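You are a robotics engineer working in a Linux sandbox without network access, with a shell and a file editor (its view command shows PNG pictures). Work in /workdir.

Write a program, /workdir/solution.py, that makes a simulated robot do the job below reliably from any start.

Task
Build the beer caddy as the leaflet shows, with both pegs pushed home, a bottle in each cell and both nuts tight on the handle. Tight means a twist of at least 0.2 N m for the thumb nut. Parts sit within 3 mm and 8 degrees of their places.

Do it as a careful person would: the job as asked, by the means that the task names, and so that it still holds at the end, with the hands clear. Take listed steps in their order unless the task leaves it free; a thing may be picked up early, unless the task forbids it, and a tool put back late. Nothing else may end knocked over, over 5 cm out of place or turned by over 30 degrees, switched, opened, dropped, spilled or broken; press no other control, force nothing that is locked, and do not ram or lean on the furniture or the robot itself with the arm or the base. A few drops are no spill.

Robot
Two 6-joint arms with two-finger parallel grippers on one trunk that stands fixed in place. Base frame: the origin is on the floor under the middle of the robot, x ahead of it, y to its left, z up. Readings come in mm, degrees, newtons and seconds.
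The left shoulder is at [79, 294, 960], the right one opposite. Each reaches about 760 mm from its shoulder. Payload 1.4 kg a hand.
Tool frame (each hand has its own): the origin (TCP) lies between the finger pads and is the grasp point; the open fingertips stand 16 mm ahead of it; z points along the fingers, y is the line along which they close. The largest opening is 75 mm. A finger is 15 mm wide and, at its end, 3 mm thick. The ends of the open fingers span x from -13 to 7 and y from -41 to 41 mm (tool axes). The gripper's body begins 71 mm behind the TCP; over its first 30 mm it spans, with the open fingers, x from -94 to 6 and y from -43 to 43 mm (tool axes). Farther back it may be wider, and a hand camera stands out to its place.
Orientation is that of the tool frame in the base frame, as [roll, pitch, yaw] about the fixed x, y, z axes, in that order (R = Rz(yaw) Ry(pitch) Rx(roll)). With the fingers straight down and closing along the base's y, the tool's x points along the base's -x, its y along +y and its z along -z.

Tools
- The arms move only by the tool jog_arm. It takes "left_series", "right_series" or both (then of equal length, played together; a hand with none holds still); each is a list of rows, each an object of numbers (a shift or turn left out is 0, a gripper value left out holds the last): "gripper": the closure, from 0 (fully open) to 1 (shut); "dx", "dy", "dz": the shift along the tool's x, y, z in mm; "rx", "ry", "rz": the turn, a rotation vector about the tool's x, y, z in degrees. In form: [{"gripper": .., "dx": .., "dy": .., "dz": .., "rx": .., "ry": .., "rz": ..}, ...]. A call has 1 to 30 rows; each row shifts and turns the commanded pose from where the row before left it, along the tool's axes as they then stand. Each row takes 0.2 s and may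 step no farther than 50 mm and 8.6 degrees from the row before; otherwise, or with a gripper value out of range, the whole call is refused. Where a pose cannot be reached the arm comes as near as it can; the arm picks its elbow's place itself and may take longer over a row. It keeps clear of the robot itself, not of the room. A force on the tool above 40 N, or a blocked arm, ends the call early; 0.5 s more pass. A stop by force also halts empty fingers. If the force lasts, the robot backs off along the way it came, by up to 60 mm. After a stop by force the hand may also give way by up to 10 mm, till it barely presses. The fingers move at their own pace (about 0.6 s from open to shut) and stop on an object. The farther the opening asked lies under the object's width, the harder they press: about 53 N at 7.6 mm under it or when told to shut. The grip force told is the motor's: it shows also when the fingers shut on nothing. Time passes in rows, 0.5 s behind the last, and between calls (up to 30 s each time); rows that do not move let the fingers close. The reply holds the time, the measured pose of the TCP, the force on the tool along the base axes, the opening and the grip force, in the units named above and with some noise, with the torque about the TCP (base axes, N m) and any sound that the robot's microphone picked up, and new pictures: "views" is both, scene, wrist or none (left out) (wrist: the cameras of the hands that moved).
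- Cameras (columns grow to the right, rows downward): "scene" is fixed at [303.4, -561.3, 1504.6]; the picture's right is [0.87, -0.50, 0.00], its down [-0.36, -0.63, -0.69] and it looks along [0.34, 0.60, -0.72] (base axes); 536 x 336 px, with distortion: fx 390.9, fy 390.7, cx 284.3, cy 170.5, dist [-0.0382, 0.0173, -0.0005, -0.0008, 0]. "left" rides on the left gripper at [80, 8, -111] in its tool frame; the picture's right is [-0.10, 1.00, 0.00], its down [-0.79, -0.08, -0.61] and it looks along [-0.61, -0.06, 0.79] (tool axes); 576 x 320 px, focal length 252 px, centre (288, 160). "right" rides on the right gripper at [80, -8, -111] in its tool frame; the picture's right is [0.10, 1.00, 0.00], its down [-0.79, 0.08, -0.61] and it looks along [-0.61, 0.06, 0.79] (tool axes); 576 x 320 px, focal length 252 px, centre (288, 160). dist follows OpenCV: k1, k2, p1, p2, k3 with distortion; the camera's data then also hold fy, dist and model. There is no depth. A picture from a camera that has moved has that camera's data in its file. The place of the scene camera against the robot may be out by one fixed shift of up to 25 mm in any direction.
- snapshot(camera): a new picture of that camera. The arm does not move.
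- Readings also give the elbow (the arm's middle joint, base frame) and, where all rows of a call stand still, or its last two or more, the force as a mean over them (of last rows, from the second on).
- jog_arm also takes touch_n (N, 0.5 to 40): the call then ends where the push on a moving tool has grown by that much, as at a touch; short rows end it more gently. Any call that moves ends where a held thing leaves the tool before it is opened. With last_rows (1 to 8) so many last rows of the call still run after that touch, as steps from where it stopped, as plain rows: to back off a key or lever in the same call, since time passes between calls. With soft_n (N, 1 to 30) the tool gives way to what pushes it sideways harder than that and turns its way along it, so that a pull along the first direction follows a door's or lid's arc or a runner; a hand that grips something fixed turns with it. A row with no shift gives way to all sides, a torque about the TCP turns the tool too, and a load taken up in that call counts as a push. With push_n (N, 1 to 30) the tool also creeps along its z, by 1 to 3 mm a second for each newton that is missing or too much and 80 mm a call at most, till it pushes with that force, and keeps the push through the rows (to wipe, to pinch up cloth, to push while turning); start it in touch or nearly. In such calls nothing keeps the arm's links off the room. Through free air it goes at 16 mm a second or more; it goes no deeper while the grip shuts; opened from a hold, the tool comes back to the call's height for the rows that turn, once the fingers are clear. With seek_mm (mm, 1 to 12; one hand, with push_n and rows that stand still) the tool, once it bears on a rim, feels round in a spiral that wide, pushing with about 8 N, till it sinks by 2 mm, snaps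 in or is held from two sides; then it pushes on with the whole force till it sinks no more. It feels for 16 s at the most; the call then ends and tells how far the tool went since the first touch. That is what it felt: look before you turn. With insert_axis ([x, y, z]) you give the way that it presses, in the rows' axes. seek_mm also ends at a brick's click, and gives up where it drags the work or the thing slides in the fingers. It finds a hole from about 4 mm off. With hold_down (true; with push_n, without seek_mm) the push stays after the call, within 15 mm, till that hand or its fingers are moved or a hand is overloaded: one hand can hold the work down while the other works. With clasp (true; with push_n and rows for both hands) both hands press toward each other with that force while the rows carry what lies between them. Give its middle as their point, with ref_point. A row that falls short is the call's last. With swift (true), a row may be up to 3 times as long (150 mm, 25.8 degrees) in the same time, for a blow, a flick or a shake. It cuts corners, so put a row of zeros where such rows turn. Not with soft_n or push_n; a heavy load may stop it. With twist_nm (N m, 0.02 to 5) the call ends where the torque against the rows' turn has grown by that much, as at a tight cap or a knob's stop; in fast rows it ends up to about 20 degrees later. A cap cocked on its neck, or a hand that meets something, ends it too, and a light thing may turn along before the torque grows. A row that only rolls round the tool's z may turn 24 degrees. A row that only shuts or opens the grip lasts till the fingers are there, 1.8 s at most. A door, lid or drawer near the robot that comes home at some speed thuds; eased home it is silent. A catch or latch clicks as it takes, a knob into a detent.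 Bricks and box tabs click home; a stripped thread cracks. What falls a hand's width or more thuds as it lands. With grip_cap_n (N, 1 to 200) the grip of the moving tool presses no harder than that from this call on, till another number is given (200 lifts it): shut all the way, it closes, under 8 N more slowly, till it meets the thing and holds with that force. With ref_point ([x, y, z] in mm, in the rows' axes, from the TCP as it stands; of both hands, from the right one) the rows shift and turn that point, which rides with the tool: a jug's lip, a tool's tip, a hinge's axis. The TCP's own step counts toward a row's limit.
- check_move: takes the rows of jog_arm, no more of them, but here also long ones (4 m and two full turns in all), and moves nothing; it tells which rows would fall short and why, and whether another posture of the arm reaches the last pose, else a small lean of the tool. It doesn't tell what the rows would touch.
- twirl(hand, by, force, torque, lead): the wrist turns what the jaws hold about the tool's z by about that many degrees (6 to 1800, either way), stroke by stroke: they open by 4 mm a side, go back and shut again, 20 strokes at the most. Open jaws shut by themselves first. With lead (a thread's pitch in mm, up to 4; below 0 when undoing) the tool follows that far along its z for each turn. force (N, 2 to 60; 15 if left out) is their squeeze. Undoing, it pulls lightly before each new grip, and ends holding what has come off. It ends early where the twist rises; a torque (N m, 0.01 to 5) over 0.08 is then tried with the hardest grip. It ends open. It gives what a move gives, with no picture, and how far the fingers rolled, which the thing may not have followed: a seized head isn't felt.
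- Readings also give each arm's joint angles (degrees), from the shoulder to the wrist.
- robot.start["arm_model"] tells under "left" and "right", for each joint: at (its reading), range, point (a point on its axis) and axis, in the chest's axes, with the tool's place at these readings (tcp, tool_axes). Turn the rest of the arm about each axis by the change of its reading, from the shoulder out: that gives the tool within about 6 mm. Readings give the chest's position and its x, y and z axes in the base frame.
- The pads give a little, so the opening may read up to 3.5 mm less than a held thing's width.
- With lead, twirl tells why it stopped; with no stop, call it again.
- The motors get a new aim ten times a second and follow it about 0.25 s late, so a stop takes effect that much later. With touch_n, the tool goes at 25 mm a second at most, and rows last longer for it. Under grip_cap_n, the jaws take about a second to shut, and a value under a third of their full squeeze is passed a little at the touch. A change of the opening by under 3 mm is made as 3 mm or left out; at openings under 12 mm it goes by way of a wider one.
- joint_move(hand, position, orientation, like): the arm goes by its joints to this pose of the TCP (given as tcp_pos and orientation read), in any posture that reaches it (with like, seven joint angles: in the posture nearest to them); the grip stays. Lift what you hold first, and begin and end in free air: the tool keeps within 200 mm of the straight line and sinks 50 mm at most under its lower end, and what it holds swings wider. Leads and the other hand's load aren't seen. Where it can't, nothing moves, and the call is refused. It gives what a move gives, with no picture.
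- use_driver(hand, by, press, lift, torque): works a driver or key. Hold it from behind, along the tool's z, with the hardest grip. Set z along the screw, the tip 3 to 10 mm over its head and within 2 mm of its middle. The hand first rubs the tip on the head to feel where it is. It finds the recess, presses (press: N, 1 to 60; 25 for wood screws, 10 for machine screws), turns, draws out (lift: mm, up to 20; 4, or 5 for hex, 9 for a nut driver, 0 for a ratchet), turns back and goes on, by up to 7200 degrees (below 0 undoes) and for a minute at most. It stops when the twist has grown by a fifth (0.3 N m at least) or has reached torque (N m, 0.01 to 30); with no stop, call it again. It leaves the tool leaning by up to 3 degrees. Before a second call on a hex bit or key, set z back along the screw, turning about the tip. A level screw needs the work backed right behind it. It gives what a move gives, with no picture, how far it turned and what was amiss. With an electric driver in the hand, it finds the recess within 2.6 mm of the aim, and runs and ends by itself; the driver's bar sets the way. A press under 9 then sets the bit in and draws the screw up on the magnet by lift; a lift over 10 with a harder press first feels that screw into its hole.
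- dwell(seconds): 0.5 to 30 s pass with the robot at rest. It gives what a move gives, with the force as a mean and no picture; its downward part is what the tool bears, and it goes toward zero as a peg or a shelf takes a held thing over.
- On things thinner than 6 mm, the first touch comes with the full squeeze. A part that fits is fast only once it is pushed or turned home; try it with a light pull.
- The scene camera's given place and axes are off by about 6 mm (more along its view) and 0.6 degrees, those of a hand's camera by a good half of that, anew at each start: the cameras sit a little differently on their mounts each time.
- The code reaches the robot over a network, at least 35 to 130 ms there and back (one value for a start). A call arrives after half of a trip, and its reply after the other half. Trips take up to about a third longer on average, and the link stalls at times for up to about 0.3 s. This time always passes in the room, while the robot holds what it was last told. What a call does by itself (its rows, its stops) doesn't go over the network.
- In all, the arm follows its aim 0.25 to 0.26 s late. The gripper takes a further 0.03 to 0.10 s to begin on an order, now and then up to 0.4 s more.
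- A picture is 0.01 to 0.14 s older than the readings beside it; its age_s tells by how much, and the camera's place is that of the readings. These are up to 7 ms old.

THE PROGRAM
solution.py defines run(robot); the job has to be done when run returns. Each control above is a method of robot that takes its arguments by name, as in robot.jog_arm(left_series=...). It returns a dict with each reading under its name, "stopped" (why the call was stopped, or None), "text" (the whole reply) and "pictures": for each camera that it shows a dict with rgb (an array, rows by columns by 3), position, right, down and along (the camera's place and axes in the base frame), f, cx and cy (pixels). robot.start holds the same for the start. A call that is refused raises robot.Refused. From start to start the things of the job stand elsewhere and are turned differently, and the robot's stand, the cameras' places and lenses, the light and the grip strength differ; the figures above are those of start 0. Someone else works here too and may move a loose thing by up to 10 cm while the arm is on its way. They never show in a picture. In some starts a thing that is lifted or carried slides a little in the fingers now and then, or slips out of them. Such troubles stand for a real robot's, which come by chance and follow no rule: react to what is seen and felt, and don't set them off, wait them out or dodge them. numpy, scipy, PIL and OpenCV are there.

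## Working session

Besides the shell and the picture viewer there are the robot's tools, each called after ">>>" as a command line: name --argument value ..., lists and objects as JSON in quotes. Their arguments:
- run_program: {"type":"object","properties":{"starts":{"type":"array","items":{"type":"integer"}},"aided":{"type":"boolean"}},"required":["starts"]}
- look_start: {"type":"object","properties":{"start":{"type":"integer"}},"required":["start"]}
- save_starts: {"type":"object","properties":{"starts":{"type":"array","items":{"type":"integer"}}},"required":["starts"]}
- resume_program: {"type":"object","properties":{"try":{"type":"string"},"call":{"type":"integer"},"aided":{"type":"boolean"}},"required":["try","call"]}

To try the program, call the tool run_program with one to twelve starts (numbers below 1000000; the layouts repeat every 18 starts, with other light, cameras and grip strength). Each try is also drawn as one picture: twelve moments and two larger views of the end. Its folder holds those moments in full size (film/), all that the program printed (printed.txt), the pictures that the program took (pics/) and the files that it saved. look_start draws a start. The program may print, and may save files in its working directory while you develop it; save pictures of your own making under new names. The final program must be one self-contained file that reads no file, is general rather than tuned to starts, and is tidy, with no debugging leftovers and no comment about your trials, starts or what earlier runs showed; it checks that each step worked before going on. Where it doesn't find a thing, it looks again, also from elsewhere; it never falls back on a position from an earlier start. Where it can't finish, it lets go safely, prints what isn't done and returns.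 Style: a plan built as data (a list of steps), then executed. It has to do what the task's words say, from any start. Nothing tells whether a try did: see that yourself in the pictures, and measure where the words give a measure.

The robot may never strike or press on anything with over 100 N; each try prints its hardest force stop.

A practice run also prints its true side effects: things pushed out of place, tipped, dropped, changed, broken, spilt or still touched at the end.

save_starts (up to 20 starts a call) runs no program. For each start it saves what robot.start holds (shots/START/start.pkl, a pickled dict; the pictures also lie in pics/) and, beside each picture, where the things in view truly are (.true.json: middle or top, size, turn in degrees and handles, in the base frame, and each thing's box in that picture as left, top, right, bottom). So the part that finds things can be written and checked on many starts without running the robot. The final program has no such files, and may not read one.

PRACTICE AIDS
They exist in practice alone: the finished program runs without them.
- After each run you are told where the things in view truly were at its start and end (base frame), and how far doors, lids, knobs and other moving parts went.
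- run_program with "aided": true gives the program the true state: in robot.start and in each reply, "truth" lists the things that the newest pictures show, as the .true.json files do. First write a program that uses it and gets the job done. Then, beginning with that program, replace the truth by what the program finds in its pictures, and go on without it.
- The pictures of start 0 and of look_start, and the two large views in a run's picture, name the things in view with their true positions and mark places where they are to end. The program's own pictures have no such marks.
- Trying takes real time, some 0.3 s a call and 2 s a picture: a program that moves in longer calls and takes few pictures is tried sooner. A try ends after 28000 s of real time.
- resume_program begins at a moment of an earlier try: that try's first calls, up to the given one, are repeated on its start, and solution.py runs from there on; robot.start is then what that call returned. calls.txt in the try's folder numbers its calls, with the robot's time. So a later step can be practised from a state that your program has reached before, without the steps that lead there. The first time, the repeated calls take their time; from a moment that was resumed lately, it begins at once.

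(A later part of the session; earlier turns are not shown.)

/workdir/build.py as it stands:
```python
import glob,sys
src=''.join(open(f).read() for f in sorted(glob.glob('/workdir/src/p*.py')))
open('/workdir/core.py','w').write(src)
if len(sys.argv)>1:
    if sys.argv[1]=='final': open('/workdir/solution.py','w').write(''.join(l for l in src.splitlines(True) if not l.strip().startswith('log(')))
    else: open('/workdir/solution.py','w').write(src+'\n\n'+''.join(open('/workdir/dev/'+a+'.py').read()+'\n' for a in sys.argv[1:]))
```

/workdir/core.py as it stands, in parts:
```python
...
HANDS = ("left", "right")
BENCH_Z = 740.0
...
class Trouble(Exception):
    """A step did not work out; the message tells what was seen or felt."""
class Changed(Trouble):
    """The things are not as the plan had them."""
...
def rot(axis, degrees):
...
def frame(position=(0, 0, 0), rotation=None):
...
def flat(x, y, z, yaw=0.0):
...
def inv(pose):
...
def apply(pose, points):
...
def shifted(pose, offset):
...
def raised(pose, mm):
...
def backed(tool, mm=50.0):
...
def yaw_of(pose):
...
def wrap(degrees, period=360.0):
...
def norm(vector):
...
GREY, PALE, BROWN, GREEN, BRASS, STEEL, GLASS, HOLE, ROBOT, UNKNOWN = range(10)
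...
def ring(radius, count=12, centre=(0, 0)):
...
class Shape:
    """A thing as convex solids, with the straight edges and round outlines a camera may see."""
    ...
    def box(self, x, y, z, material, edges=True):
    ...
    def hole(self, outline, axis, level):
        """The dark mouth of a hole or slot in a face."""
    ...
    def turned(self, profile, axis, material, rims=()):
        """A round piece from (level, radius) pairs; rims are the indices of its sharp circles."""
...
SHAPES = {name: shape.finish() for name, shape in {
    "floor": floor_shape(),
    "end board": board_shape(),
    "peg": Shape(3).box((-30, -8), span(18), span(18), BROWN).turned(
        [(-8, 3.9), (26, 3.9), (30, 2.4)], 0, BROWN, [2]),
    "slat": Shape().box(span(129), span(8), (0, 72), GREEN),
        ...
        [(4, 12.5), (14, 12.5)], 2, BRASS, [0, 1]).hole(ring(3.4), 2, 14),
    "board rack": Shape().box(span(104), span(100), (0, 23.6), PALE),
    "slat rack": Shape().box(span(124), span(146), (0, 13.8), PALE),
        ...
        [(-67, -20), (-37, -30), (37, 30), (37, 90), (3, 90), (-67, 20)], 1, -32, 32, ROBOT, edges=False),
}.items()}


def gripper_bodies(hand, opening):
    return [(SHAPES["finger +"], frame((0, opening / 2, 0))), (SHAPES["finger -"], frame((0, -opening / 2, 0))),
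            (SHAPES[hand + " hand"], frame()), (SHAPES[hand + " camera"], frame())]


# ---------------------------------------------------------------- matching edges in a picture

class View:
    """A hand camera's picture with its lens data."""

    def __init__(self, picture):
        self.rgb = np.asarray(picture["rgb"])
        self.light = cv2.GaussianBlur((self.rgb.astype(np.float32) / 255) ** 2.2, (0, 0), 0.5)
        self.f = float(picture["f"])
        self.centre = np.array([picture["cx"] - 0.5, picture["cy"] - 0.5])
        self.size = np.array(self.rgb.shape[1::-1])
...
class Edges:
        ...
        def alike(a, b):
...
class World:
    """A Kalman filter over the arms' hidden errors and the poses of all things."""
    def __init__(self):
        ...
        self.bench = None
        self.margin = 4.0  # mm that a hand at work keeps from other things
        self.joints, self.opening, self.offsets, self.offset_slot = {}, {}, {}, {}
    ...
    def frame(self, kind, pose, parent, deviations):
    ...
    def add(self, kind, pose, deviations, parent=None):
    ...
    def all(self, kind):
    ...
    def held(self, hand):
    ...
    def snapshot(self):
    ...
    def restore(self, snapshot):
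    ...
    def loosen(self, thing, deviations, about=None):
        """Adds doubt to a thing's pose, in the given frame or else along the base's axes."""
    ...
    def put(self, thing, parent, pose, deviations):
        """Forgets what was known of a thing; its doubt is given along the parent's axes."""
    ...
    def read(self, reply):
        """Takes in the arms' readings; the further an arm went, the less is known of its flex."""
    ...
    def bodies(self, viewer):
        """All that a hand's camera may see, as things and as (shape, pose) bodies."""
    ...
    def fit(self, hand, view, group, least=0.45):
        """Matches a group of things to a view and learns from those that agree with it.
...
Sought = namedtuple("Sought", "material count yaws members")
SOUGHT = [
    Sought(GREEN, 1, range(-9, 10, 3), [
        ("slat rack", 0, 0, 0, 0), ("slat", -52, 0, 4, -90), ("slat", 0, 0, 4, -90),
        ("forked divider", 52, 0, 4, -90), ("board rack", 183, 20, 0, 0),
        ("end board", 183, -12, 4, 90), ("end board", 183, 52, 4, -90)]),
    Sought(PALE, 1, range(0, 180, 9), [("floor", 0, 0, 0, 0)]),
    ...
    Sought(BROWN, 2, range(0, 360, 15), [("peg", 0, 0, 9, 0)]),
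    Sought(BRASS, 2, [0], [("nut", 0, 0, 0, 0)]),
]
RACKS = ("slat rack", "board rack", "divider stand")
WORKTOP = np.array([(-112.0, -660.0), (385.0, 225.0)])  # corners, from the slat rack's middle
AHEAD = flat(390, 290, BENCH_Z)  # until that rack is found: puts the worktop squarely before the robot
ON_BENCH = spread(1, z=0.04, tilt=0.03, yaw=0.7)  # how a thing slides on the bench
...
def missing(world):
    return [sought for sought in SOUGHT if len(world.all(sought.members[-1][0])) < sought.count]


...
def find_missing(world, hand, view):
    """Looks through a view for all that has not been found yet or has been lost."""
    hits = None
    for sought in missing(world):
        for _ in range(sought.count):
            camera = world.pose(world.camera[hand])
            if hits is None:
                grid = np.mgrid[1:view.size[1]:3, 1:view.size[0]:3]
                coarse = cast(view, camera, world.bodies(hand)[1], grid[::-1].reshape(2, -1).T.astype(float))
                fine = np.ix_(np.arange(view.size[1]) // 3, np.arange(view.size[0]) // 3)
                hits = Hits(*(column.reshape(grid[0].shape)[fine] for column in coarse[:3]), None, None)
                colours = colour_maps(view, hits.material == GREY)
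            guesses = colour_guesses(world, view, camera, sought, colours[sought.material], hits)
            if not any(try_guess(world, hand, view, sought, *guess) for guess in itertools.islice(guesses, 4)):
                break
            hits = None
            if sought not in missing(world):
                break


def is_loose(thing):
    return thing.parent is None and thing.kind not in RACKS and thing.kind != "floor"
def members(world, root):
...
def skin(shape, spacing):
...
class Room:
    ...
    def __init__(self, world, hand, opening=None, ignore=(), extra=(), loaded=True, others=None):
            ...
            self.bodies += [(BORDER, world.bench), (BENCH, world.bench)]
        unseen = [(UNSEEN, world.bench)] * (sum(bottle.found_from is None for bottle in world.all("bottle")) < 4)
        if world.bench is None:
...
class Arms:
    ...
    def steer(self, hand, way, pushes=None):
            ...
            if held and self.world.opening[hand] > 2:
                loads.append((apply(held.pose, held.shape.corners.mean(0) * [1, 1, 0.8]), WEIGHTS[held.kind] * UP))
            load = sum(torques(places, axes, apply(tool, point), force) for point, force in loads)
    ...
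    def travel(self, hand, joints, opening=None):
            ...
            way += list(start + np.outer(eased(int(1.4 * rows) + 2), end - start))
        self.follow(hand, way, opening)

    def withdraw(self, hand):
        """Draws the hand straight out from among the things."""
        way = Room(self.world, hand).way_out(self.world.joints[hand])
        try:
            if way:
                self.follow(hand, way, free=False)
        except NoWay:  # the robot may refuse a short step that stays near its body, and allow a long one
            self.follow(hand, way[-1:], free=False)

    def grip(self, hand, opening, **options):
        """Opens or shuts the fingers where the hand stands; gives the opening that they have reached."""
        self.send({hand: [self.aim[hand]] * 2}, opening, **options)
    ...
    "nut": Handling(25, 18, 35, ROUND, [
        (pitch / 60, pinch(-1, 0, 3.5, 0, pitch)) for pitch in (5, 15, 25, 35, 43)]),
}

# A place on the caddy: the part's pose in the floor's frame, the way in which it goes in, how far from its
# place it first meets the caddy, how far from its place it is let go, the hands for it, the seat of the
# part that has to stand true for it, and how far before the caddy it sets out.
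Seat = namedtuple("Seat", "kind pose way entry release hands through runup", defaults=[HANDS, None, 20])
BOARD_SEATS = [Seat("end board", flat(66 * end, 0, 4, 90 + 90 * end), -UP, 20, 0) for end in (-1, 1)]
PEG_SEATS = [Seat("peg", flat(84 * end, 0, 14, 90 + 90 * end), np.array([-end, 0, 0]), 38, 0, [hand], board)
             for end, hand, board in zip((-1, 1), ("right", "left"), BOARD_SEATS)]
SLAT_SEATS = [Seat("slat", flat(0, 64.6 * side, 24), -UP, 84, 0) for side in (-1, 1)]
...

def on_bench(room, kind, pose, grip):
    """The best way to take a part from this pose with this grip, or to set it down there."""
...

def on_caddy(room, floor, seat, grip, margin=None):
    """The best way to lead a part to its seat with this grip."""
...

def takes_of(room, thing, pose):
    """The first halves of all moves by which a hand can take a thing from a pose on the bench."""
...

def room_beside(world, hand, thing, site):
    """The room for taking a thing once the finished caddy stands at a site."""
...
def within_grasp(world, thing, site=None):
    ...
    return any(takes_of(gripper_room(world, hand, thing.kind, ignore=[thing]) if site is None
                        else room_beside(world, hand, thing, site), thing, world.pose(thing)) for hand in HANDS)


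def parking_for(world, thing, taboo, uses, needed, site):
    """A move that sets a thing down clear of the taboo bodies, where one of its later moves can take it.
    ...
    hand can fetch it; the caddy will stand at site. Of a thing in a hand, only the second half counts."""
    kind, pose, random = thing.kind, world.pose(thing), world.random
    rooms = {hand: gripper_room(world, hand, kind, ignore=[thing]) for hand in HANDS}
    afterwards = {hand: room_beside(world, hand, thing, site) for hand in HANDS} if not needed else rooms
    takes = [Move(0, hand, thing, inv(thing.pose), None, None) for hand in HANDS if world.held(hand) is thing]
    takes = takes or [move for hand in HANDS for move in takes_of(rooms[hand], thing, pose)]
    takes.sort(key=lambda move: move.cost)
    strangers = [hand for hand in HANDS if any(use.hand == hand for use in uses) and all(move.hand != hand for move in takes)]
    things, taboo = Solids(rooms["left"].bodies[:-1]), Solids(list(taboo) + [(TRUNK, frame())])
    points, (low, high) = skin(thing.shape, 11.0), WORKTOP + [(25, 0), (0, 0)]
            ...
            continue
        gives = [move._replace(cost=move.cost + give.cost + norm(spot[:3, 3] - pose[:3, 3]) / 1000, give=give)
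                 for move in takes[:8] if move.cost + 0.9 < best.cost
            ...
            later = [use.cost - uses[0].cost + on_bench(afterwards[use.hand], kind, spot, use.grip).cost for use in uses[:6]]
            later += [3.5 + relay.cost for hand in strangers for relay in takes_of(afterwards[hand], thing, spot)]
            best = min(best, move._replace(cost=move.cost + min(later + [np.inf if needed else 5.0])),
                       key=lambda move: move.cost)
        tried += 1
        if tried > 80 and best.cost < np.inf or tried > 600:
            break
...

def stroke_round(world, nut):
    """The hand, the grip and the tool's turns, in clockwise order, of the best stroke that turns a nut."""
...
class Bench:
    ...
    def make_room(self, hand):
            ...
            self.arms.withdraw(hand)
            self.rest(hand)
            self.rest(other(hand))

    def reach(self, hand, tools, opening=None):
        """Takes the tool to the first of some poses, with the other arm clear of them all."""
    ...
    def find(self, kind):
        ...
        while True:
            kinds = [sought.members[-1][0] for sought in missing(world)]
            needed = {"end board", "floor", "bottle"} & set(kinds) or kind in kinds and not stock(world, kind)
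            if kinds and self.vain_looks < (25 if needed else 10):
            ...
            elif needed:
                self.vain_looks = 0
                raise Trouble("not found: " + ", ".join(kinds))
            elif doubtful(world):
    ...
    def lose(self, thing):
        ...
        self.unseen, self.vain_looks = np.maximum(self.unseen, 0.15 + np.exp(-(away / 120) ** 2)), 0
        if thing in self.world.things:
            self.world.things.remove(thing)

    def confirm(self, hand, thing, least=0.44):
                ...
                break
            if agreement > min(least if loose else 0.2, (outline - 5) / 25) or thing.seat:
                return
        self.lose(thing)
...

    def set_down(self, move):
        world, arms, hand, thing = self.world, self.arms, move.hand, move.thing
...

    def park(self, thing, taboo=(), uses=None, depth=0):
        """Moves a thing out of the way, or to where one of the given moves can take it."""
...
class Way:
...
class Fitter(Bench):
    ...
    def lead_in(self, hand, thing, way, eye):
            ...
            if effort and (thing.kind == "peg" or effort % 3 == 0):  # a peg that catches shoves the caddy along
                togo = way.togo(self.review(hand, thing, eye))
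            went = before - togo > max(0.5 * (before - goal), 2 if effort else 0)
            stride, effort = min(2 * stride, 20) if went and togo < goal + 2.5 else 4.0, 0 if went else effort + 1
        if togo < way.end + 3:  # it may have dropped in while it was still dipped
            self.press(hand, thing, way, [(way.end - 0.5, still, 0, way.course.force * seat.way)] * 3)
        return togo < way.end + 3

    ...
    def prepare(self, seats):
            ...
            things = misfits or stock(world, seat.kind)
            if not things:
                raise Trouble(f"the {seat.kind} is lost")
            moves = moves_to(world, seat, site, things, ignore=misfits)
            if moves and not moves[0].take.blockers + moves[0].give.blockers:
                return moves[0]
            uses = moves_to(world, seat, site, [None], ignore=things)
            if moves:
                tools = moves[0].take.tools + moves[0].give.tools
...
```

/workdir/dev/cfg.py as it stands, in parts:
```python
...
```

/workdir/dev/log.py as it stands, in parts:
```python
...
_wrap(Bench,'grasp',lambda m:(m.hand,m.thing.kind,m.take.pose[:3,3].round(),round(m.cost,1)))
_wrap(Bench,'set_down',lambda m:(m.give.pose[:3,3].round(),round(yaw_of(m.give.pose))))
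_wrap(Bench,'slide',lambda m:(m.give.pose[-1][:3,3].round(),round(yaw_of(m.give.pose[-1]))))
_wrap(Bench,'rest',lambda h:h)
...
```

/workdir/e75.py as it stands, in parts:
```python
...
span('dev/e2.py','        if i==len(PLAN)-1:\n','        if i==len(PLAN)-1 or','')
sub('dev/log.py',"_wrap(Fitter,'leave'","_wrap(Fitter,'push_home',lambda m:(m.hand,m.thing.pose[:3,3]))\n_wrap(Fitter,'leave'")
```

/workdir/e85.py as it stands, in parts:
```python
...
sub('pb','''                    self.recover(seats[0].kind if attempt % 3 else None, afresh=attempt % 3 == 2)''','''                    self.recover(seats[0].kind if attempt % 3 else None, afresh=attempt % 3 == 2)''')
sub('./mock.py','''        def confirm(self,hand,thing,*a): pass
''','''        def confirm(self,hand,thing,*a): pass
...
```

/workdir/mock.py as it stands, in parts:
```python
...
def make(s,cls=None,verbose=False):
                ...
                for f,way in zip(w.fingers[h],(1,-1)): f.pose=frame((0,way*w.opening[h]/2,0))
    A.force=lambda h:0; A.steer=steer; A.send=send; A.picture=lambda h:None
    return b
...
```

```bash
cd /workdir && cat > e87.py <<'E'
from ed import *
# shapes
sub('p2','''    "board rack": Shape()''','''    "upturned nut": Shape(3).turned([(0, 12.5), (10, 12.5)], 2, BRASS, [0, 1]).turned(
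        [(10, 7.8), (14, 7.8)], 2, BRASS, [0, 1]).hole(ring(3.4), 2, 14),
    "nut on its rim": Shape(3).turned([(-5, 12.5), (5, 12.5)], 0, BRASS, [0, 1]).turned(
        [(5, 7.8), (9, 7.8)], 0, BRASS, [0, 1]).hole(ring(3.4), 0, -5).hole(ring(3.4), 0, 9),
    "handle on its side": Shape().box(span(168), span(16), (0, 26), BROWN),
    "board rack": Shape()''')
sub('p2','''}.items()}

''','''}.items()}

# Other ways in which a part may lie after a fall, the tilt from which it topples on, and how it lies then.
Lie = namedtuple("Lie", "part tilt then")
LIES = {"upturned nut": Lie("nut", rot("y", 76), "nut on its rim"),
        "nut on its rim": Lie("nut", rot("y", 76), "nut"),
        "handle on its side": Lie("handle", rot("x", 48), "handle")}


def part_of(kind):
    return LIES[kind].part if kind in LIES else kind


def resting(kind, pose):
    """This pose, at the height at which a thing of that kind touches the bench."""
    return raised(pose, BENCH_Z - apply(pose, SHAPES[kind].corners)[:, 2].min())

''')
sub('p4','''        self.margin = 4.0  # mm''','''        self.bottles = 4  # how many are thought to stand about
        self.fallen = set()  # the kinds of parts that have been lost, and so may lie any way up
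        self.margin = 4.0  # mm''')
sub('p6','''for bottle in world.all("bottle")) < 4)''','''for bottle in world.all("bottle")) < world.bottles)''')
sub('p7','''WEIGHTS[held.kind]''','''WEIGHTS[part_of(held.kind)]''')
sub('p7','''        self.follow(hand, way, opening)

''','''        self.follow(hand, way, opening)
        if self.world.held(hand):
            self.come_to_rest(hand)

    def come_to_rest(self, hand):
        """Waits until an arm has stopped creeping, so that its pictures and its readings tell of the same pose."""
        for _ in range(4):
            before, self.reply = self.world.joints[hand], self.robot.dwell(seconds=0.5)
            self.world.read(self.reply)
            if norm(self.world.joints[hand] - before) < 0.35:
                return

''')
# finding
sub('p5','''    Sought(BRASS, 2, [0], [("nut", 0, 0, 0, 0)]),
''','''    Sought(BRASS, 2, [0], [("nut", 0, 0, 0, 0)]),
    Sought(BRASS, 2, [0], [("upturned nut", 0, 0, 0, 0)]),
    Sought(BRASS, 2, range(0, 360, 30), [("nut on its rim", 0, 0, 12.5, 0)]),
    Sought(BROWN, 1, range(0, 180, 6), [("handle on its side", 0, 0, 0, 0)]),
''')
sub('p5','''    return [sought for sought in SOUGHT if len(world.all(sought.members[-1][0])) < sought.count]
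''','''    parts = [part_of(thing.kind) for thing in world.things]
    return [sought for sought in SOUGHT for kind in [sought.members[-1][0]]
            if parts.count(part_of(kind)) < sought.count and (kind not in LIES or part_of(kind) in world.fallen)]
''')
sub('p5','''        for _ in range(sought.count):
            camera''','''        while sought in missing(world):
            camera''')
sub('p5','''            hits = None
            if sought not in missing(world):
                break
''','''            hits = None


def choose_lie(world, hand, view, thing):
    """Tries each way in which a fallen part may lie at its place, and keeps the one that a view bears out best."""
    kind, pose, before, found = thing.kind, thing.pose, world.snapshot(), []
    for lie in [lie for lie in SHAPES if part_of(lie) == part_of(kind)]:
        for turn in range(0, 360, 30) if lie == "nut on its rim" else (0, 0):
            thing.kind, thing.pose = lie, resting(lie, pose @ flat(0, 0, 0, turn))
            world.loosen(thing, ON_BENCH * [5, 5, 1, 1, 1, 12 if lie == "nut on its rim" else 2])
            agreement, outline = world.fit(hand, view, [thing]).get(thing, (0, 0))
            found.append((agreement * (outline > 12) + 0.04 * (lie == kind), lie, world.snapshot()))
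            world.restore(before)
    log('   lies',[(lie,round(max(e[0] for e in found if e[1]==lie),2)) for lie in {e[1] for e in found}])
    _, thing.kind, best = max(found, key=lambda entry: entry[0])
    world.restore(best)
''')
E
python e87.py && python build.py && cat > c20.py <<'E'
from k5 import *
core.log=print
import glob
class V(View):
    def __init__(s,rgb,f): super().__init__(dict(rgb=rgb,f=f,cx=288,cy=160))
def test(f,kind,place=None):
    w,hand,rgb,ff,watched=U(open(f,'rb')).load()
    t=[x for x in watched if x.kind==kind]
    if not t or t[0].parent is not None: return
    t=t[0]; print(f[5:],'%.0f'%norm(w.pose(w.camera[hand])[:3,3]-t.pose[:3,3]),end='')
    view=V(rgb,ff); absorb(w,hand,view,[t]); choose_lie(w,hand,view,t)
if __name__=='__main__':
  for r in sys.argv[2:]:
    for f in sorted(glob.glob('runs/%s/w*.pkl'%r)):
        try: test(f,sys.argv[1])
        except AttributeError as e: print(e)
E
sed -i 's/^core.log=print/core.log=print; World.fallen=set(); World.bottles=4/' c20.py; OMP_NUM_THREADS=1 python c20.py nut 048_start516 048_start528 048_start49 048_start50 048_start52
```

```text
048_start516/w0288.pkl 207   lies [('nut', 0.78), ('nut on its rim', 0.57), ('upturned nut', 0.62)]
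048_start516/w0290.pkl 177   lies [('nut', 0.77), ('nut on its rim', 0.49), ('upturned nut', 0.58)]
048_start516/w0305.pkl 193   lies [('nut', 0.82), ('nut on its rim', 0.58), ('upturned nut', 0.61)]
048_start516/w0307.pkl 201   lies [('nut', 0.78), ('nut on its rim', 0.46), ('upturned nut', 0.56)]
048_start516/w0309.pkl 174   lies [('nut', 0.72), ('nut on its rim', 0.36), ('upturned nut', 0.5)]
048_start516/w0326.pkl 208   lies [('nut', 0.4), ('nut on its rim', 0.21), ('upturned nut', 0.37)]
048_start516/w0331.pkl 264   lies [('nut', 0.42), ('nut on its rim', 0.23), ('upturned nut', 0.12)]
048_start516/w0346.pkl 216   lies [('nut', 0.42), ('nut on its rim', 0.19), ('upturned nut', 0.42)]
048_start516/w0351.pkl 224   lies [('nut', 0.47), ('nut on its rim', 0.23), ('upturned nut', 0.12)]
048_start516/w0357.pkl 206   lies [('nut', 0.48), ('nut on its rim', 0.26), ('upturned nut', 0.49)]
048_start516/w0378.pkl 197   lies [('nut', 0.72), ('nut on its rim', 0.43), ('upturned nut', 0.77)]
048_start516/w0380.pkl 168   lies [('nut', 0.58), ('nut on its rim', 0.38), ('upturned nut', 0.7)]
048_start516/w0392.pkl 164   lies [('nut', 0.46), ('nut on its rim', 0.36), ('upturned nut', 0.64)]
048_start516/w0781.pkl 201   lies [('nut', 0.79), ('nut on its rim', 0.61), ('upturned nut', 0.56)]
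048_start516/w0783.pkl 173   lies [('nut', 0.78), ('nut on its rim', 0.56), ('upturned nut', 0.53)]
048_start516/w0812.pkl 205   lies [('nut', 0.62), ('nut on its rim', 0.57), ('upturned nut', 0.82)]
048_start516/w0814.pkl 176   lies [('nut', 0.52), ('nut on its rim', 0.52), ('upturned nut', 0.83)]
048_start528/w0006.pkl 313   lies [('nut', 0.58), ('nut on its rim', 0.3), ('upturned nut', 0.5)]
048_start528/w0305.pkl 195   lies [('nut', 0.94), ('nut on its rim', 0.62), ('upturned nut', 0.66)]
048_start528/w0307.pkl 172   lies [('nut', 0.92), ('nut on its rim', 0.55), ('upturned nut', 0.54)]
048_start528/w0320.pkl 189   lies [('nut', 0.89), ('nut on its rim', 0.62), ('upturned nut', 0.55)]
048_start528/w0730.pkl 193   lies [('nut', 0.91), ('nut on its rim', 0.5), ('upturned nut', 0.58)]
048_start528/w0732.pkl 169   lies [('nut', 0.89), ('nut on its rim', 0.45), ('upturned nut', 0.55)]
048_start528/w0763.pkl 196   lies [('nut', 0.91), ('nut on its rim', 0.49), ('upturned nut', 0.53)]
048_start528/w0765.pkl 170   lies [('nut', 0.8), ('nut on its rim', 0.48), ('upturned nut', 0.5)]
048_start528/w0782.pkl 218   lies [('nut', 0.84), ('nut on its rim', 0.74), ('upturned nut', 0.9)]
048_start528/w0784.pkl 194   lies [('nut', 0.62), ('nut on its rim', 0.43), ('upturned nut', 0.79)]
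048_start528/w0786.pkl 167   lies [('nut', 0.52), ('nut on its rim', 0.44), ('upturned nut', 0.81)]
048_start528/w0801.pkl 199   lies [('nut', 0.81), ('nut on its rim', 0.69), ('upturned nut', 0.89)]
048_start528/w0803.pkl 192   lies [('nut', 0.65), ('nut on its rim', 0.47), ('upturned nut', 0.81)]
048_start528/w0805.pkl 167   lies [('nut', 0.57), ('nut on its rim', 0.48), ('upturned nut', 0.81)]
048_start49/w0008.pkl 348   lies [('nut', 1.01), ('nut on its rim', 0.77), ('upturned nut', 0.88)]
048_start49/w0010.pkl 354   lies [('nut', 0.04), ('nut on its rim', 0.0), ('upturned nut', 0.0)]
048_start49/w0636.pkl 196   lies [('nut', 0.95), ('nut on its rim', 0.62), ('upturned nut', 0.59)]
048_start49/w0638.pkl 171   lies [('nut', 0.94), ('nut on its rim', 0.53), ('upturned nut', 0.55)]
048_start49/w0666.pkl 199   lies [('nut', 0.93), ('nut on its rim', 0.6), ('upturned nut', 0.62)]
048_start49/w0668.pkl 173   lies [('nut', 0.9), ('nut on its rim', 0.54), ('upturned nut', 0.58)]
048_start50/w0671.pkl 193   lies [('nut', 0.14), ('nut on its rim', 0.27), ('upturned nut', 0.09)]
048_start50/w0675.pkl 308   lies [('nut', 0.55), ('nut on its rim', 0.5), ('upturned nut', 0.27)]
048_start50/w0677.pkl 195   lies [('nut', 0.85), ('nut on its rim', 0.44), ('upturned nut', 0.55)]
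048_start50/w0679.pkl 169   lies [('nut', 0.81), ('nut on its rim', 0.38), ('upturned nut', 0.49)]
048_start50/w0712.pkl 195   lies [('nut', 0.86), ('nut on its rim', 0.45), ('upturned nut', 0.6)]
048_start50/w0714.pkl 167   lies [('nut', 0.82), ('nut on its rim', 0.45), ('upturned nut', 0.55)]
048_start52/w0006.pkl 361   lies [('nut', 0.94), ('nut on its rim', 0.73), ('upturned nut', 0.76)]
048_start52/w0680.pkl 185   lies [('nut', 0.91), ('nut on its rim', 0.49), ('upturned nut', 0.56)]
048_start52/w0682.pkl 160   lies [('nut', 0.83), ('nut on its rim', 0.41), ('upturned nut', 0.45)]
048_start52/w0709.pkl 188   lies [('nut', 0.88), ('nut on its rim', 0.49), ('upturned nut', 0.61)]
048_start52/w0711.pkl 165   lies [('nut', 0.8), ('nut on its rim', 0.51), ('upturned nut', 0.57)]
```

```bash
cd /workdir && cat > e88.py <<'E'
from ed import *
span('p5','def choose_lie(','def is_loose(','''def change_lie(world, hand, view, thing):
    """Tries each way in which a fallen part may lie at its place; tells whether a view bears out another one."""
    kind, pose, before = thing.kind, thing.pose, world.snapshot()
    found = [(0.6, kind, before)]
    for lie in [lie for lie in SHAPES if part_of(lie) == part_of(kind)]:
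        for turn in range(0, 360, 30) if lie == "nut on its rim" else (0, 0):
            thing.kind, thing.pose = lie, resting(lie, pose @ flat(0, 0, 0, turn))
            world.loosen(thing, ON_BENCH * [5, 5, 1, 1, 1, 12 if lie == "nut on its rim" else 2])
            agreement, outline = world.fit(hand, view, [thing]).get(thing, (0, 0))
            same = lie == kind and abs(wrap(yaw_of(thing.pose) - yaw_of(pose))) < 30
            found.append(((agreement + 0.04 * same) * (outline > 12), lie, before if same else world.snapshot()))
            world.restore(before)
    log('   lies',[(lie,round(max(e[0] for e in found if e[1]==lie),2)) for lie in {e[1] for e in found}])
    _, thing.kind, best = max(found, key=lambda entry: entry[0])
    world.restore(best)
    return best is not before


''')
sub('p8','''        (pitch / 60, pinch(-1, 0, 3.5, 0, pitch)) for pitch in (5, 15, 25, 35, 43)]),
''','''        (pitch / 60, pinch(-1, 0, 3.5, 0, pitch)) for pitch in (5, 15, 25, 35, 43)]),
    "upturned nut": Handling(25, 18, 35, ROUND, [(0, pinch(0, 0, 2.5, 0, 43)), (0, pinch(0, 0, 2.5, 180, -33))], [
        (pitch / 60, pinch(-1, 0, 2.5, 0, pitch)) for pitch in (10, 28)]),
    "nut on its rim": Handling(25, 18, 35, (0,), [
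        (0, pinch(-3, 0, -6, yaw, pitch)) for yaw, pitch in ((0, 43), (0, 36), (180, -33))], [
        (pitch / 60, pinch(0, 0, -7, yaw, pitch)) for yaw in (0, 180) for pitch in (0, 15, 30)]),
    "handle on its side": Handling(16, 12, 35, (0, 180), [
        (pitch / 100, pinch(0, 0, 14, yaw, pitch)) for yaw in (0, 180) for pitch in (5, 20, 35)], [
        (0.6 + pitch / 100, pinch(x, 0, 5, 0, pitch)) for x in (-50, 0, 50) for pitch in (10, 28, 43)]),
''')
sub('p8','''def parking_for(''','''def free_spots(world, thing, taboo, tilt=np.eye(3)):
    """Poses, drawn at random, at which a thing touches the worktop clear of the others and of the taboo bodies."""
    things = Solids(gripper_room(world, "left", thing.kind, ignore=[thing]).bodies[:-1])
    taboo, points = Solids(list(taboo) + [(TRUNK, frame())]), skin(thing.shape, 11.0)
    low, high = WORKTOP + [(25, 0), (0, 0)]
    for turn in range(4000):
        spot = world.bench @ flat(*world.random.uniform(low, high), 0, world.random.uniform(0, 360))
        spot = resting(thing.kind, spot @ frame((0, 0, 0), tilt))
        placed = apply(spot, points)
        if (apply(inv(world.bench), placed)[:, 0].min() >= low[0] and things.gaps(placed).min() >= 32 - turn / 250
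                and taboo.gaps(placed).min() >= 18):
            yield spot


def parking_for(''')
sub('p8','''    kind, pose, random = thing.kind, world.pose(thing), world.random
''','''    kind, pose = thing.kind, world.pose(thing)
''')
span('p8','''    things, taboo = Solids(rooms["left"]''','''        gives = [move._replace''','''    best = Move(np.inf, *[None] * 5)
    for tried, spot in enumerate(free_spots(world, thing, taboo) if takes else ()):
''')
sub('p8','''        tried += 1
''','')
sub('p8','''def stroke_round(''','''def toppled(kind, spot):
    """How a fallen part lies once it has been let go at a tilted spot: its kind and its pose."""
    lie = LIES[kind]
    level = spot[:3, :3] @ lie.tilt.T
    return lie.then, resting(lie.then, frame(apply(spot, SHAPES[kind].corners.mean(0)), level))


def tipping_for(world, thing, taboo):
    """A move that sets a fallen part down so far tilted that it topples on, where a hand can take it again."""
    kind, best = thing.kind, Move(np.inf, *[None] * 5)
    rooms = {hand: gripper_room(world, hand, kind, ignore=[thing]) for hand in HANDS}
    takes = [move for hand in HANDS for move in takes_of(rooms[hand], kind, thing.pose, thing, spares=False)]
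    for spot in itertools.islice(free_spots(world, thing, taboo, LIES[kind].tilt), 600 * bool(takes)):
        for move in takes:
            give = best_half(rooms[move.hand], [spot], lambda at: bench_tools(kind, at @ move.grip))
            if move.cost + give.cost + 0.45 < best.cost and not give.blockers:
                later = [take.cost for hand in HANDS for take in takes_of(rooms[hand], *toppled(kind, spot), spares=False)]
                cost = move.cost + give.cost + min(later, default=np.inf) / 2
                best = min(best, move._replace(cost=cost, give=give), key=lambda move: move.cost)
    return best if best.cost < np.inf else None


def stroke_round(''')
span('p8','def on_bench(','def on_caddy(','''def bench_tools(kind, tool):
    """The tool's poses before, while and after it takes a part from the bench."""
    return [backed(tool), tool, raised(tool, HANDLING[kind].rise)]


def on_bench(room, kind, pose, grip):
    """The best way to take a part from this pose with this grip, or to set it down there."""
    return best_half(room, alike(kind, pose), lambda at: bench_tools(kind, at @ grip))


''')
span('p8','def takes_of(','def room_beside(','''def takes_of(room, kind, pose, thing=None, spares=True):
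    """The first halves of all moves by which a hand can take a thing from a pose on the bench."""
    grips = HANDLING[kind].grips + HANDLING[kind].spares * spares
    return [Move(cost + take.cost, room.hand, thing, grip, take, None) for cost, grip in grips
            for take in [on_bench(room, kind, pose, grip)] if take.cost < np.inf]


''')
sub('p8','''site), thing, world.pose(thing)) for hand''','''site), thing.kind, world.pose(thing)) for hand''')
sub('p8','''takes_of(rooms[hand], thing, pose)''','''takes_of(rooms[hand], kind, pose, thing)''')
sub('p8','''takes_of(afterwards[hand], thing, spot)''','''takes_of(afterwards[hand], kind, spot)''')
# bench
sub('p9','''                self.vain_looks = 0
                raise Trouble("not found: " + ", ".join(kinds))''','''                self.vain_looks, world.bottles = 0, len(world.all("bottle"))
                raise Trouble("not found: " + ", ".join(kinds))''')
sub('p9','''            kinds = [sought.members[-1][0] for sought in missing(world)]
''','''            kinds = sorted({part_of(sought.members[-1][0]) for sought in missing(world)})
''')
sub('p9','''        if thing in self.world.things:
            self.world.things.remove(thing)''','''        self.world.fallen.add(part_of(thing.kind))
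        if thing in self.world.things:
            self.world.things.remove(thing)''')
sub('p9','''                break
            if agreement > min(least''','''                break
            if loose and part_of(thing.kind) in world.fallen and change_lie(world, hand, view, thing):
                raise Changed(f"the {part_of(thing.kind)} does not lie as it seemed to")
            if agreement > min(least''')
span('p9','    def set_down(','    def park(','''    def lower(self, move):
        """Carries a held thing to the spot of a move, until it touches the bench."""
        world, arms, hand, thing, spot = self.world, self.arms, move.hand, move.thing, move.give.pose
        self.reach(hand, [raised(spot, HANDLING[thing.kind].rise) @ inv(thing.pose), *move.give.tools])
        world.loosen(thing, SLID, arms.tool(hand))
        self.look(hand)
        arms.line(hand, raised(spot, 8) @ inv(thing.pose), mm=8)
        arms.line(hand, raised(spot, -1.5) @ inv(thing.pose), mm=3, free=False)

    def set_down(self, move):
        world, hand, thing = self.world, move.hand, move.thing
        self.lower(move)
        there = world.pose(thing)
        world.put(thing, None, flat(*there[:2, 3], move.give.pose[2, 3], yaw_of(there)), ON_BENCH * [3, 3, 1, 1, 1, 4])
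        self.let_go(hand, thing.kind)
        self.look(hand, [thing])

    def tip_over(self, thing):
        """Brings a fallen part one side nearer to the way in which it has to lie."""
        world, arms, kind = self.world, self.arms, thing.kind
        move = tipping_for(world, thing, self.reserved) or tipping_for(world, thing, ())
        if move is None:
            return self.park(thing, uses=[Move(0, hand, None, grip, None, None)
                                          for _, grip in HANDLING[kind].grips for hand in HANDS])
        if move.take.blockers:
            return self.park(move.take.blockers[0], arm_space(world, move.hand, kind, move.take.tools))
        self.take(move)
        self.lower(move)
        thing.kind, pose = toppled(kind, shifted(move.give.pose, (world.pose(thing) - move.give.pose)[:3, 3]))
        world.put(thing, None, pose, ON_BENCH * [8, 8, 1, 1, 1, 10])
        self.release(move.hand, kind)
        arms.line(move.hand, backed(arms.tool(move.hand), 45), mm=4, free=False)
        self.confirm(move.hand, thing)

''')
sub('pa','''            if not things:
                raise Trouble(f"the {seat.kind} is lost")
''','''            if not things:
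                fallen = [thing for thing in world.things if thing.kind in LIES and part_of(thing.kind) == seat.kind]
                if not fallen:
                    raise Trouble(f"the {seat.kind} is lost")
                self.tip_over(fallen[0])
                continue
''')
sub('pa','''                togo = way.togo(self.review(hand, thing, eye))
''','''                togo = way.togo(self.review(hand, thing, eye))
            if thing.kind == "peg" and norm((way.pose(togo) - self.on_floor(thing))[:3, 3]) > 5.5:
                back = (togo - way.start) * self.world.pose(self.floor)[:3, :3] @ seat.way
                self.arms.line(hand, shifted(self.arms.tool(hand), back), mm=6, free=False)
                raise Changed("the peg has missed its hole")
''')
sub('pb','''                self.rest(hand)
        self.free_hands(kind)''','''                self.rest(hand)
        if any(map(self.world.held, HANDS)):  # a loaded hand has no way while a bottle may stand anywhere
            self.find(None)
        self.free_hands(kind)''')
sub('dev/log.py','''_wrap(Bench,'slide',''','''_wrap(Bench,'tip_over',lambda t:(t.kind,t.pose[:3,3].round(),round(yaw_of(t.pose))))
World.fallen={'nut','handle'}; World.bottles=4
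_wrap(Bench,'slide',''')
sub('dev/log.py',"_wrap(Bench,'set_down',","_wrap(Bench,'lower',")
sub('./mock.py','A.force=lambda h:0;','A.come_to_rest=lambda h:0; A.force=lambda h:0;')
E
python e88.py && python build.py && cat > c21.py <<'E'
from k5 import *
World.fallen=set(); World.bottles=4
for kind,lie in LIES.items():
    spot=resting(kind,frame((0,0,0),lie.tilt))
    for c,g in HANDLING[kind].grips:
        def low(T,op): return min(apply(T@p,sh.corners)[:,2].min() for sh,p in gripper_bodies('left',op)[:2])-BENCH_Z, min(apply(T@p,sh.corners)[:,2].min() for sh,p in gripper_bodies('left',op)[2:])-BENCH_Z
        H=HANDLING[kind]
        print(kind,'take',np.array(low(resting(kind,frame())@g,H.width+H.play)),'give',np.array(low(spot@g,H.width)),np.array(low(spot@g,H.width+H.play)),(spot@g)[:3,2])
for f,kind in (('runs/048_start516/s0810.pkl','nut'),('runs/048_start528/s0791.pkl','nut')):
    b=load(f); w=b.world; ts=stock(w,kind)
    if not ts: print('none'); continue
    t=ts[0]; t.kind='upturned nut'; print(t.pose[:3,3])
    for k in range(2):
        t0=time.time(); m=tipping_for(w,t,b.reserved) or tipping_for(w,t,())
        print(t.kind,time.time()-t0,m and (m.cost,m.hand,m.take.blockers,m.take.tools[1][:3,2],m.give.pose[:3,3],m.give.tools[1][:3,2]))
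        if not m: break
        t.kind,t.pose=toppled(t.kind,m.give.pose)
E
OMP_NUM_THREADS=1 python c21.py
```

```text
upturned nut take [ 2.5 24.3] give [ 6.3 29.9] [ 6.3 29.9] [-0.5  0.  -0.8]
upturned nut take [ 2.5 26.1] give [ 6.2 28. ] [ 6.2 28. ] [-0.7 -0.  -0.7]
nut on its rim take [ 6.5 28.3] give [ 5.6 29.2] [ 5.6 29.2] [-0.5  0.  -0.8]
nut on its rim take [ 6.5 47.1] give [ 1.8 14.3] [ 1.8 14.3] [-0.6  0.  -0.8]
nut on its rim take [ 6.5 30.1] give [ 5.5 27.3] [ 5.5 27.3] [-0.7 -0.  -0.7]
handle on its side take [14.  91.3] give [ 7.2 38.9] [ 2.8 38.9] [ 0.1  0.7 -0.7]
handle on its side take [14.  86.5] give [ 7.2 35.4] [ 2.8 35.4] [ 0.3  0.7 -0.6]
handle on its side take [14.  57.2] give [ 7.2 28.3] [ 2.8 28.3] [ 0.6  0.6 -0.5]
handle on its side take [14.  91.3] give [ 7.2 33.6] [ 2.8 33.6] [-0.1  0.7 -0.7]
handle on its side take [14.  86.5] give [ 7.2 30.4] [ 2.8 30.4] [-0.3  0.7 -0.6]
handle on its side take [14.  57.2] give [ 7.2 23.9] [ 2.8 23.9] [-0.6  0.6 -0.5]
[391.9 243.1 739.8]
upturned nut 1.264124870300293 (np.float64(2.6400475599688082), 'left', [], array([ 0.4, -0.5, -0.7]), array([482.8, 222.3, 752.1]), array([ 0.1,  0.5, -0.8]))
nut on its rim 2.0375282764434814 (np.float64(2.1582665388205977), 'left', [], array([-0.1, -0.5, -0.8]), array([536.1, 205.7, 750.6]), array([ 0.7, -0.1, -0.7]))
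[ 5.6  0.  19.4]
upturned nut 0.033849477767944336 None
```

```bash
cd /workdir && ls runs/048_start51/s*.pkl runs/048_start516/s*.pkl | tr '\n' ' '; cat > dev/t1.txt <<'E'
["b.recover()", "b.find('handle')", "log([(t.kind,t.pose[:3,3]) for t in b.world.things if 'handle' in t.kind])", "b.carry_out(PLAN[0]._replace(),seats_from(0)) if 0 else 0", """
for k in range(6):
    ts=[t for t in b.world.things if t.kind in LIES]
    if not ts: break
    try: b.tip_over(ts[0])
    except Trouble as e: log('TR',repr(e)); b.recover(); b.find('handle')
"""]
E
./res.sh runs/048_start51/s0035.pkl "$(cat dev/t1.txt)"
```

```text
runs/048_start51/s0024.pkl runs/048_start51/s0035.pkl runs/048_start51/s0054.pkl runs/048_start51/s0086.pkl runs/048_start51/s0117.pkl runs/048_start51/s0145.pkl runs/048_start51/s0248.pkl runs/048_start51/s0352.pkl runs/048_start51/s0387.pkl runs/048_start51/s0422.pkl runs/048_start51/s0453.pkl runs/048_start51/s0484.pkl runs/048_start51/s0515.pkl runs/048_start51/s0546.pkl runs/048_start51/s0580.pkl runs/048_start51/s0621.pkl runs/048_start51/s0623.pkl runs/048_start51/s0633.pkl runs/048_start51/s0669.pkl runs/048_start51/s0711.pkl runs/048_start51/s0768.pkl runs/048_start51/s0815.pkl runs/048_start51/s0848.pkl runs/048_start51/s0906.pkl runs/048_start51/s0958.pkl runs/048_start51/s1015.pkl runs/048_start51/s1068.pkl runs/048_start51/s1121.pkl runs/048_start51/s1175.pkl runs/048_start51/s1231.pkl runs/048_start51/s1285.pkl runs/048_start51/s1339.pkl runs/048_start51/s1407.pkl runs/048_start51/s1460.pkl runs/048_start51/s1468.pkl runs/048_start516/s0030.pkl runs/048_start516/s0077.pkl runs/048_start516/s0104.pkl runs/048_start516/s0136.pkl runs/048_start516/s0224.pkl runs/048_start516/s0284.pkl runs/048_start516/s0316.pkl runs/048_start516/s0408.pkl runs/048_start516/s0442.pkl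 runs/048_start516/s0480.pkl runs/048_start516/s0534.pkl runs/048_start516/s0572.pkl runs/048_start516/s0597.pkl runs/048_start516/s0603.pkl runs/048_start516/s0638.pkl runs/048_start516/s0677.pkl runs/048_start516/s0711.pkl runs/048_start516/s0744.pkl runs/048_start516/s0779.pkl runs/048_start516/s0810.pkl runs/048_start516/s0840.pkl runs/048_start516/s1068.pkl runs/048_start516/s1845.pkl runs/048_start516/s2598.pkl runs/048_start516/s2654.pkl runs/048_start516/s2940.pkl runs/048_start516/s2946.pkl runs/048_start516/s2953.pkl runs/048_start516/s2960.pkl runs/048_start516/s2967.pkl runs/048_start516/s2974.pkl runs/048_start516/s2981.pkl runs/048_start516/s2988.pkl runs/048_start516/s2995.pkl runs/048_start516/s3002.pkl 
```

>>> resume_program --try "048_start51" --call 35

```text
start 51: the program ran to its end; ended at 137 s after 22 calls; force stops 0; side effects: none; picture: runs/049_start51/film.png
truly, at the start (base frame, mm): caddy floor middle [526.0, -38.0, 752.0], turned -92.0 degrees; end board middle [545.0, 272.0, 862.0], turned -90.0 degrees; locking peg middle [403.0, -199.0, 749.0], turned -89.0 degrees; side slat middle [310.0, 220.0, 780.0], turned -90.0 degrees; end board middle [545.0, 208.0, 862.0], turned 90.0 degrees; locking peg middle [362.0, -220.0, 749.0], turned -81.0 degrees; side slat middle [362.0, 220.0, 780.0], turned -90.0 degrees; notched divider middle [365.0, -305.0, 780.0], turned 0.0 degrees; forked divider middle [414.0, 220.0, 776.0], turned -90.0 degrees; handle bar middle [391.0, 111.0, 748.0], turned -1.0 degrees; stubby bottle middle [605.0, 125.0, 824.0], turned -128.0 degrees; stubby bottle middle [582.0, -271.0, 824.0], turned 179.0 degrees; stubby bottle middle [483.0, -191.0, 824.0], turned 144.0 degrees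; stubby bottle middle [365.0, -92.0, 824.0], turned -117.0 degrees; thumb nut middle [446.0, -265.0, 747.0], turned -107.0 degrees; thumb nut middle [283.0, -58.0, 747.0], turned 129.0 degrees
truly, at the end (base frame, mm): caddy floor middle [526.0, -38.0, 752.0], turned -92.0 degrees; end board middle [545.0, 272.0, 862.0], turned -90.0 degrees; locking peg middle [403.0, -199.0, 749.0], turned -89.0 degrees; side slat middle [310.0, 220.0, 780.0], turned -90.0 degrees; end board middle [545.0, 208.0, 862.0], turned 90.0 degrees; locking peg middle [362.0, -220.0, 749.0], turned -81.0 degrees; side slat middle [362.0, 220.0, 780.0], turned -90.0 degrees; notched divider middle [365.0, -305.0, 780.0], turned 0.0 degrees; forked divider middle [414.0, 220.0, 776.0], turned -90.0 degrees; handle bar middle [367.0, 43.0, 748.0], turned -128.0 degrees; stubby bottle middle [605.0, 125.0, 824.0], turned -128.0 degrees; stubby bottle middle [582.0, -271.0, 824.0], turned 179.0 degrees; stubby bottle middle [483.0, -191.0, 824.0], turned 144.0 degrees; stubby bottle middle [365.0, -92.0, 824.0], turned -117.0 degrees; thumb nut middle [446.0, -265.0, 747.0], turned -107.0 degrees; thumb nut middle [283.0, -58.0, 747.0], turned 129.0 degrees
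real 32 cpu 4
```

```bash
cd /workdir && head -40 runs/049_start51/log.txt | cut -c1-200; ls runs/049_start51/o*.jpg | tr '\n' ' '
```

```text
recover None False
   look 38 left 0.6s  | missing
   look 39 right 0.1s divide:0.56/11 peg:0.59/24 | missing
[('handle on its side', array([371.99,  68.21, 740.01]))]
[39 105s] tip_over ('handle on its side', array([372.,  68., 740.]), 0)
[39 105s] grasp ('left', 'handle on its side', array([372.,  68., 740.]), np.float64(2.7))
      move 40 left rows 5 err [ 1.  -0.7  3.5] [-0.2 -0.4 -0.1] F [ 1.2 -1.4 -0.2] w 27.5
   look 41 left 0.1s handle:0.94/78 | missing
   lies [('handle on its side', np.float64(0.97)), ('handle', 0.44)]
   look 43 left 0.1s handle:0.86/83 | missing
   lies [('handle on its side', np.float64(0.9)), ('handle', 0.43)]
      move 46 left rows 6 err [-1.7  0.8 -3. ] [-0.   0.2 -0. ] F [-0.1  0.  -1.4] w 15.1
   look 47 left 0.1s handle:0.89/63 | missing
[47 117s] lower (array([375.,  18., 746.]), -131)
   look 51 left 0.1s handle:0.85/61 | missing
      move 52 left rows 3 err [-1.2  3.1 -1.3] [0.4 0.3 0.1] F [0.2 0.3 0. ] w 15.1
   look 57 left 0.1s slat:0.45/19 handle:0.85/71 | missing
   lies [('handle on its side', 0.64), ('handle', np.float64(0.89))]
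== state 57 t=137.3 end
slat rack [365.6 208.4 740. ] -2.8 0.1
slat [313.5 211.3 743.7] -92.9 0.3
slat [365.4 208.5 743.9] -92.9 0.2
forked divider [417.7 205.8 744.1] -93.0 0.1
board rack [549.7 217.4 740.4] -2.9 0.1
end board [548.1 187.4 744.4] 87.2 0.2
end board [551.3 251.5 744.4] -92.9 0.2
bottle [ 560.9 -292.7  740. ] -6.8 0.0
bottle [ 353.5 -104.1  740. ] -6.0 0.0
bottle [ 465.9 -208.2  740. ] -3.6 0.0
peg [ 344.  -231.8  749. ] 95.5 0.0
floor [516.6 -58.2 740. ] 85.4 0.0
nut [272.6 -65.2 740. ] -1.5 0.0
peg [ 385.8 -211.9  749. ] -91.7 0.0
nut [ 425.6 -280.8  740. ] 0.6 0.0
bottle [603.4 101.4 739.9] 1.3 0.0
divider stand [ 330.5 -316.2  740. ] -2.6 0.0
notched divider [ 330.5 -314.3  744.1] -2.7 1.3
handle [362.   30.8 740.1] -130.9 0.1
runs/049_start51/o0038.jpg runs/049_start51/o0039.jpg runs/049_start51/o0041.jpg runs/049_start51/o0043.jpg runs/049_start51/o0047.jpg runs/049_start51/o0051.jpg runs/049_start51/o0057.jpg 
```

```bash
cd /workdir && cat > dev/t1.txt <<'E'
["b.recover()", "b.find('nut')", "log([(t.kind,t.pose[:3,3]) for t in b.world.things if 'nut' in t.kind])", """
for k in range(8):
    try:
        b.find('nut')
        ts=[t for t in b.world.things if t.kind in LIES]
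        if not ts and k==0:
            t=min(b.world.all('nut'),key=lambda t:-t.pose[1,3]); b.park(t)
        elif not ts: break
        else: b.tip_over(ts[0])
    except Trouble as e: log('TR',repr(e)); b.recover()
"""]
E
./res.sh runs/048_start516/s0316.pkl "$(cat dev/t1.txt)"
```

```text
(no output)
```

>>> resume_program --try "048_start516" --call 316

```text
start 516: the program ran to its end; ended at 631 s after 42 calls; force stops 0; side effects: none; picture: runs/050_start516/film.png
truly, at the start (base frame, mm): caddy floor middle [576.0, 173.0, 752.0], turned 92.0 degrees; end board middle [545.0, 422.0, 862.0], turned -90.0 degrees; locking peg middle [455.0, 37.0, 749.0], turned -77.0 degrees; side slat middle [310.0, 370.0, 780.0], turned -90.0 degrees; end board middle [545.0, 358.0, 862.0], turned 90.0 degrees; locking peg middle [368.0, -100.0, 749.0], turned -121.0 degrees; side slat middle [362.0, 370.0, 780.0], turned -90.0 degrees; notched divider middle [365.0, -155.0, 780.0], turned 0.0 degrees; forked divider middle [414.0, 370.0, 776.0], turned -90.0 degrees; handle bar middle [296.0, 200.0, 748.0], turned -114.0 degrees; stubby bottle middle [406.0, 175.0, 824.0], turned 148.0 degrees; stubby bottle middle [560.0, -175.0, 824.0], turned 98.0 degrees; stubby bottle middle [384.0, -205.0, 824.0], turned 106.0 degrees; stubby bottle middle [537.0, -47.0, 824.0], turned -121.0 degrees; thumb nut middle [316.0, 2.0, 747.0], turned 7.0 degrees; thumb nut middle [406.0, 85.0, 747.0], turned 21.0 degrees
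truly, at the end (base frame, mm): caddy floor middle [517.0, 116.0, 752.0], turned 89.0 degrees; end board middle [518.0, 183.0, 862.0], turned -91.0 degrees; locking peg middle [515.0, 32.0, 754.0], turned -144.0 degrees; side slat middle [310.0, 370.0, 780.0], turned -90.0 degrees; end board middle [515.0, 50.0, 863.0], turned 89.0 degrees; side slat middle [362.0, 370.0, 780.0], turned -90.0 degrees; notched divider middle [365.0, -155.0, 780.0], turned 0.0 degrees; forked divider middle [414.0, 370.0, 776.0], turned -90.0 degrees; handle bar middle [296.0, 200.0, 748.0], turned -114.0 degrees; stubby bottle middle [370.0, 502.0, 824.0], turned -166.0 degrees; stubby bottle middle [613.0, -163.0, 824.0], turned 79.0 degrees; stubby bottle middle [384.0, -205.0, 824.0], turned 106.0 degrees; stubby bottle middle [633.0, -58.0, 824.0], turned -119.0 degrees; thumb nut middle [342.0, 153.0, 747.0], turned 125.0 degrees; white hose middle [335.0, -346.0, 744.0]; hose plug middle [307.0, -477.0, 748.0], turned 3.0 degrees
real 74 cpu 8
```

```bash
cd /workdir; grep -v "move " runs/050_start516/log.txt | head -60 | cut -c1-200
```

```text
recover None False
   look 320 left 0.2s  | missing
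   look 321 right 0.1s  | missing
   look 323 left 0.1s upturn:0.83/38 | missing
   lies [('nut', 0.6), ('upturned nut', np.float64(0.87)), ('nut on its rim', 0.54)]
[('nut', array([522.  , 293.46, 740.32])), ('upturned nut', array([428.05, 177.14, 740.  ]))]
[323 566s] tip_over ('upturned nut', array([428., 177., 740.]), 0)
[323 566s] grasp ('left', 'upturned nut', array([428., 177., 740.]), np.float64(2.4))
   look 325 left 0.1s peg:0.43/9 upturn:0.79/22 | missing
   lies [('nut', 0.65), ('upturned nut', np.float64(0.83)), ('nut on its rim', 0.36)]
   look 327 left 0.1s peg:0.09/6 upturn:0.73/23 | missing
   lies [('nut', 0.51), ('upturned nut', np.float64(0.77)), ('nut on its rim', 0.37)]
   look 331 left 0.1s peg:0.50/12 upturn:0.59/27 | missing
[331 581s] lower (array([360., 116., 752.]), -111)
   look 335 left 0.1s upturn:0.61/28 | missing
   look 341 left 0.1s nut on:0.64/22 | missing
   lies [('nut', 0.38), ('upturned nut', 0.3), ('nut on its rim', np.float64(0.68))]
[341 600s] tip_over ('nut on its rim', array([354., 110., 753.]), -109)
[341 600s] grasp ('left', 'nut on its rim', array([354., 110., 753.]), np.float64(2.4))
   look 343 left 0.1s nut on:0.55/27 | missing
   lies [('nut', 0.41), ('upturned nut', 0.22), ('nut on its rim', 0.6)]
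   look 345 left 0.1s end bo:0.58/10 nut on:0.49/28 | missing
   lies [('nut', 0.35), ('upturned nut', 0.19), ('nut on its rim', 0.6)]
   look 349 left 0.1s nut on:0.48/30 | missing
[349 615s] lower (array([353., 161., 751.]), -100)
   look 352 left 0.1s nut on:0.94/34 | missing
   look 358 left 0.1s nut:0.63/29 | missing
   lies [('nut', np.float64(0.67)), ('upturned nut', 0.56), ('nut on its rim', 0.52)]
== state 358 t=631.0 end
slat rack [369.9 373.  740.1] 0.7 0.1
slat [317.6 372.5 743.9] -89.2 0.3
slat [369.8 373.1 743.9] -89.3 0.3
forked divider [421.9 373.7 744.2] -89.4 0.2
board rack [553.1 393.6 740.2] 0.7 0.2
end board [527.6  54.2 744.2] 89.4 0.1
end board [529.1 186.7 744.1] -90.5 0.1
bottle [ 628.6 -158.3  740. ] 12.5 0.0
bottle [646.9 -52.8 740.1] 18.8 0.1
handle [305.8 201.1 740. ] 66.9 0.0
peg [526.9  36.5 754.2] 90.0 4.6
peg [528.8 204.6 753.4] -91.0 1.1
nut [520.3 294.  740.3] -5.9 0.0
floor [528.2 120.3 740. ] 89.5 0.1
bottle [ 399.2 -203.4  739.9] 2.9 0.1
bottle [375.7 504.7 740. ] 32.8 0.0
divider stand [ 379.8 -153.8  740.2] 0.9 0.1
notched divider [ 379.7 -153.9  744. ] 0.8 0.1
nut [352.4 155.4 740. ] -99.9 0.1
```

```bash
cd /workdir && python sh2.py 2 050_start516:327,341,345,349,352,358
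```

```text
(no output)
```

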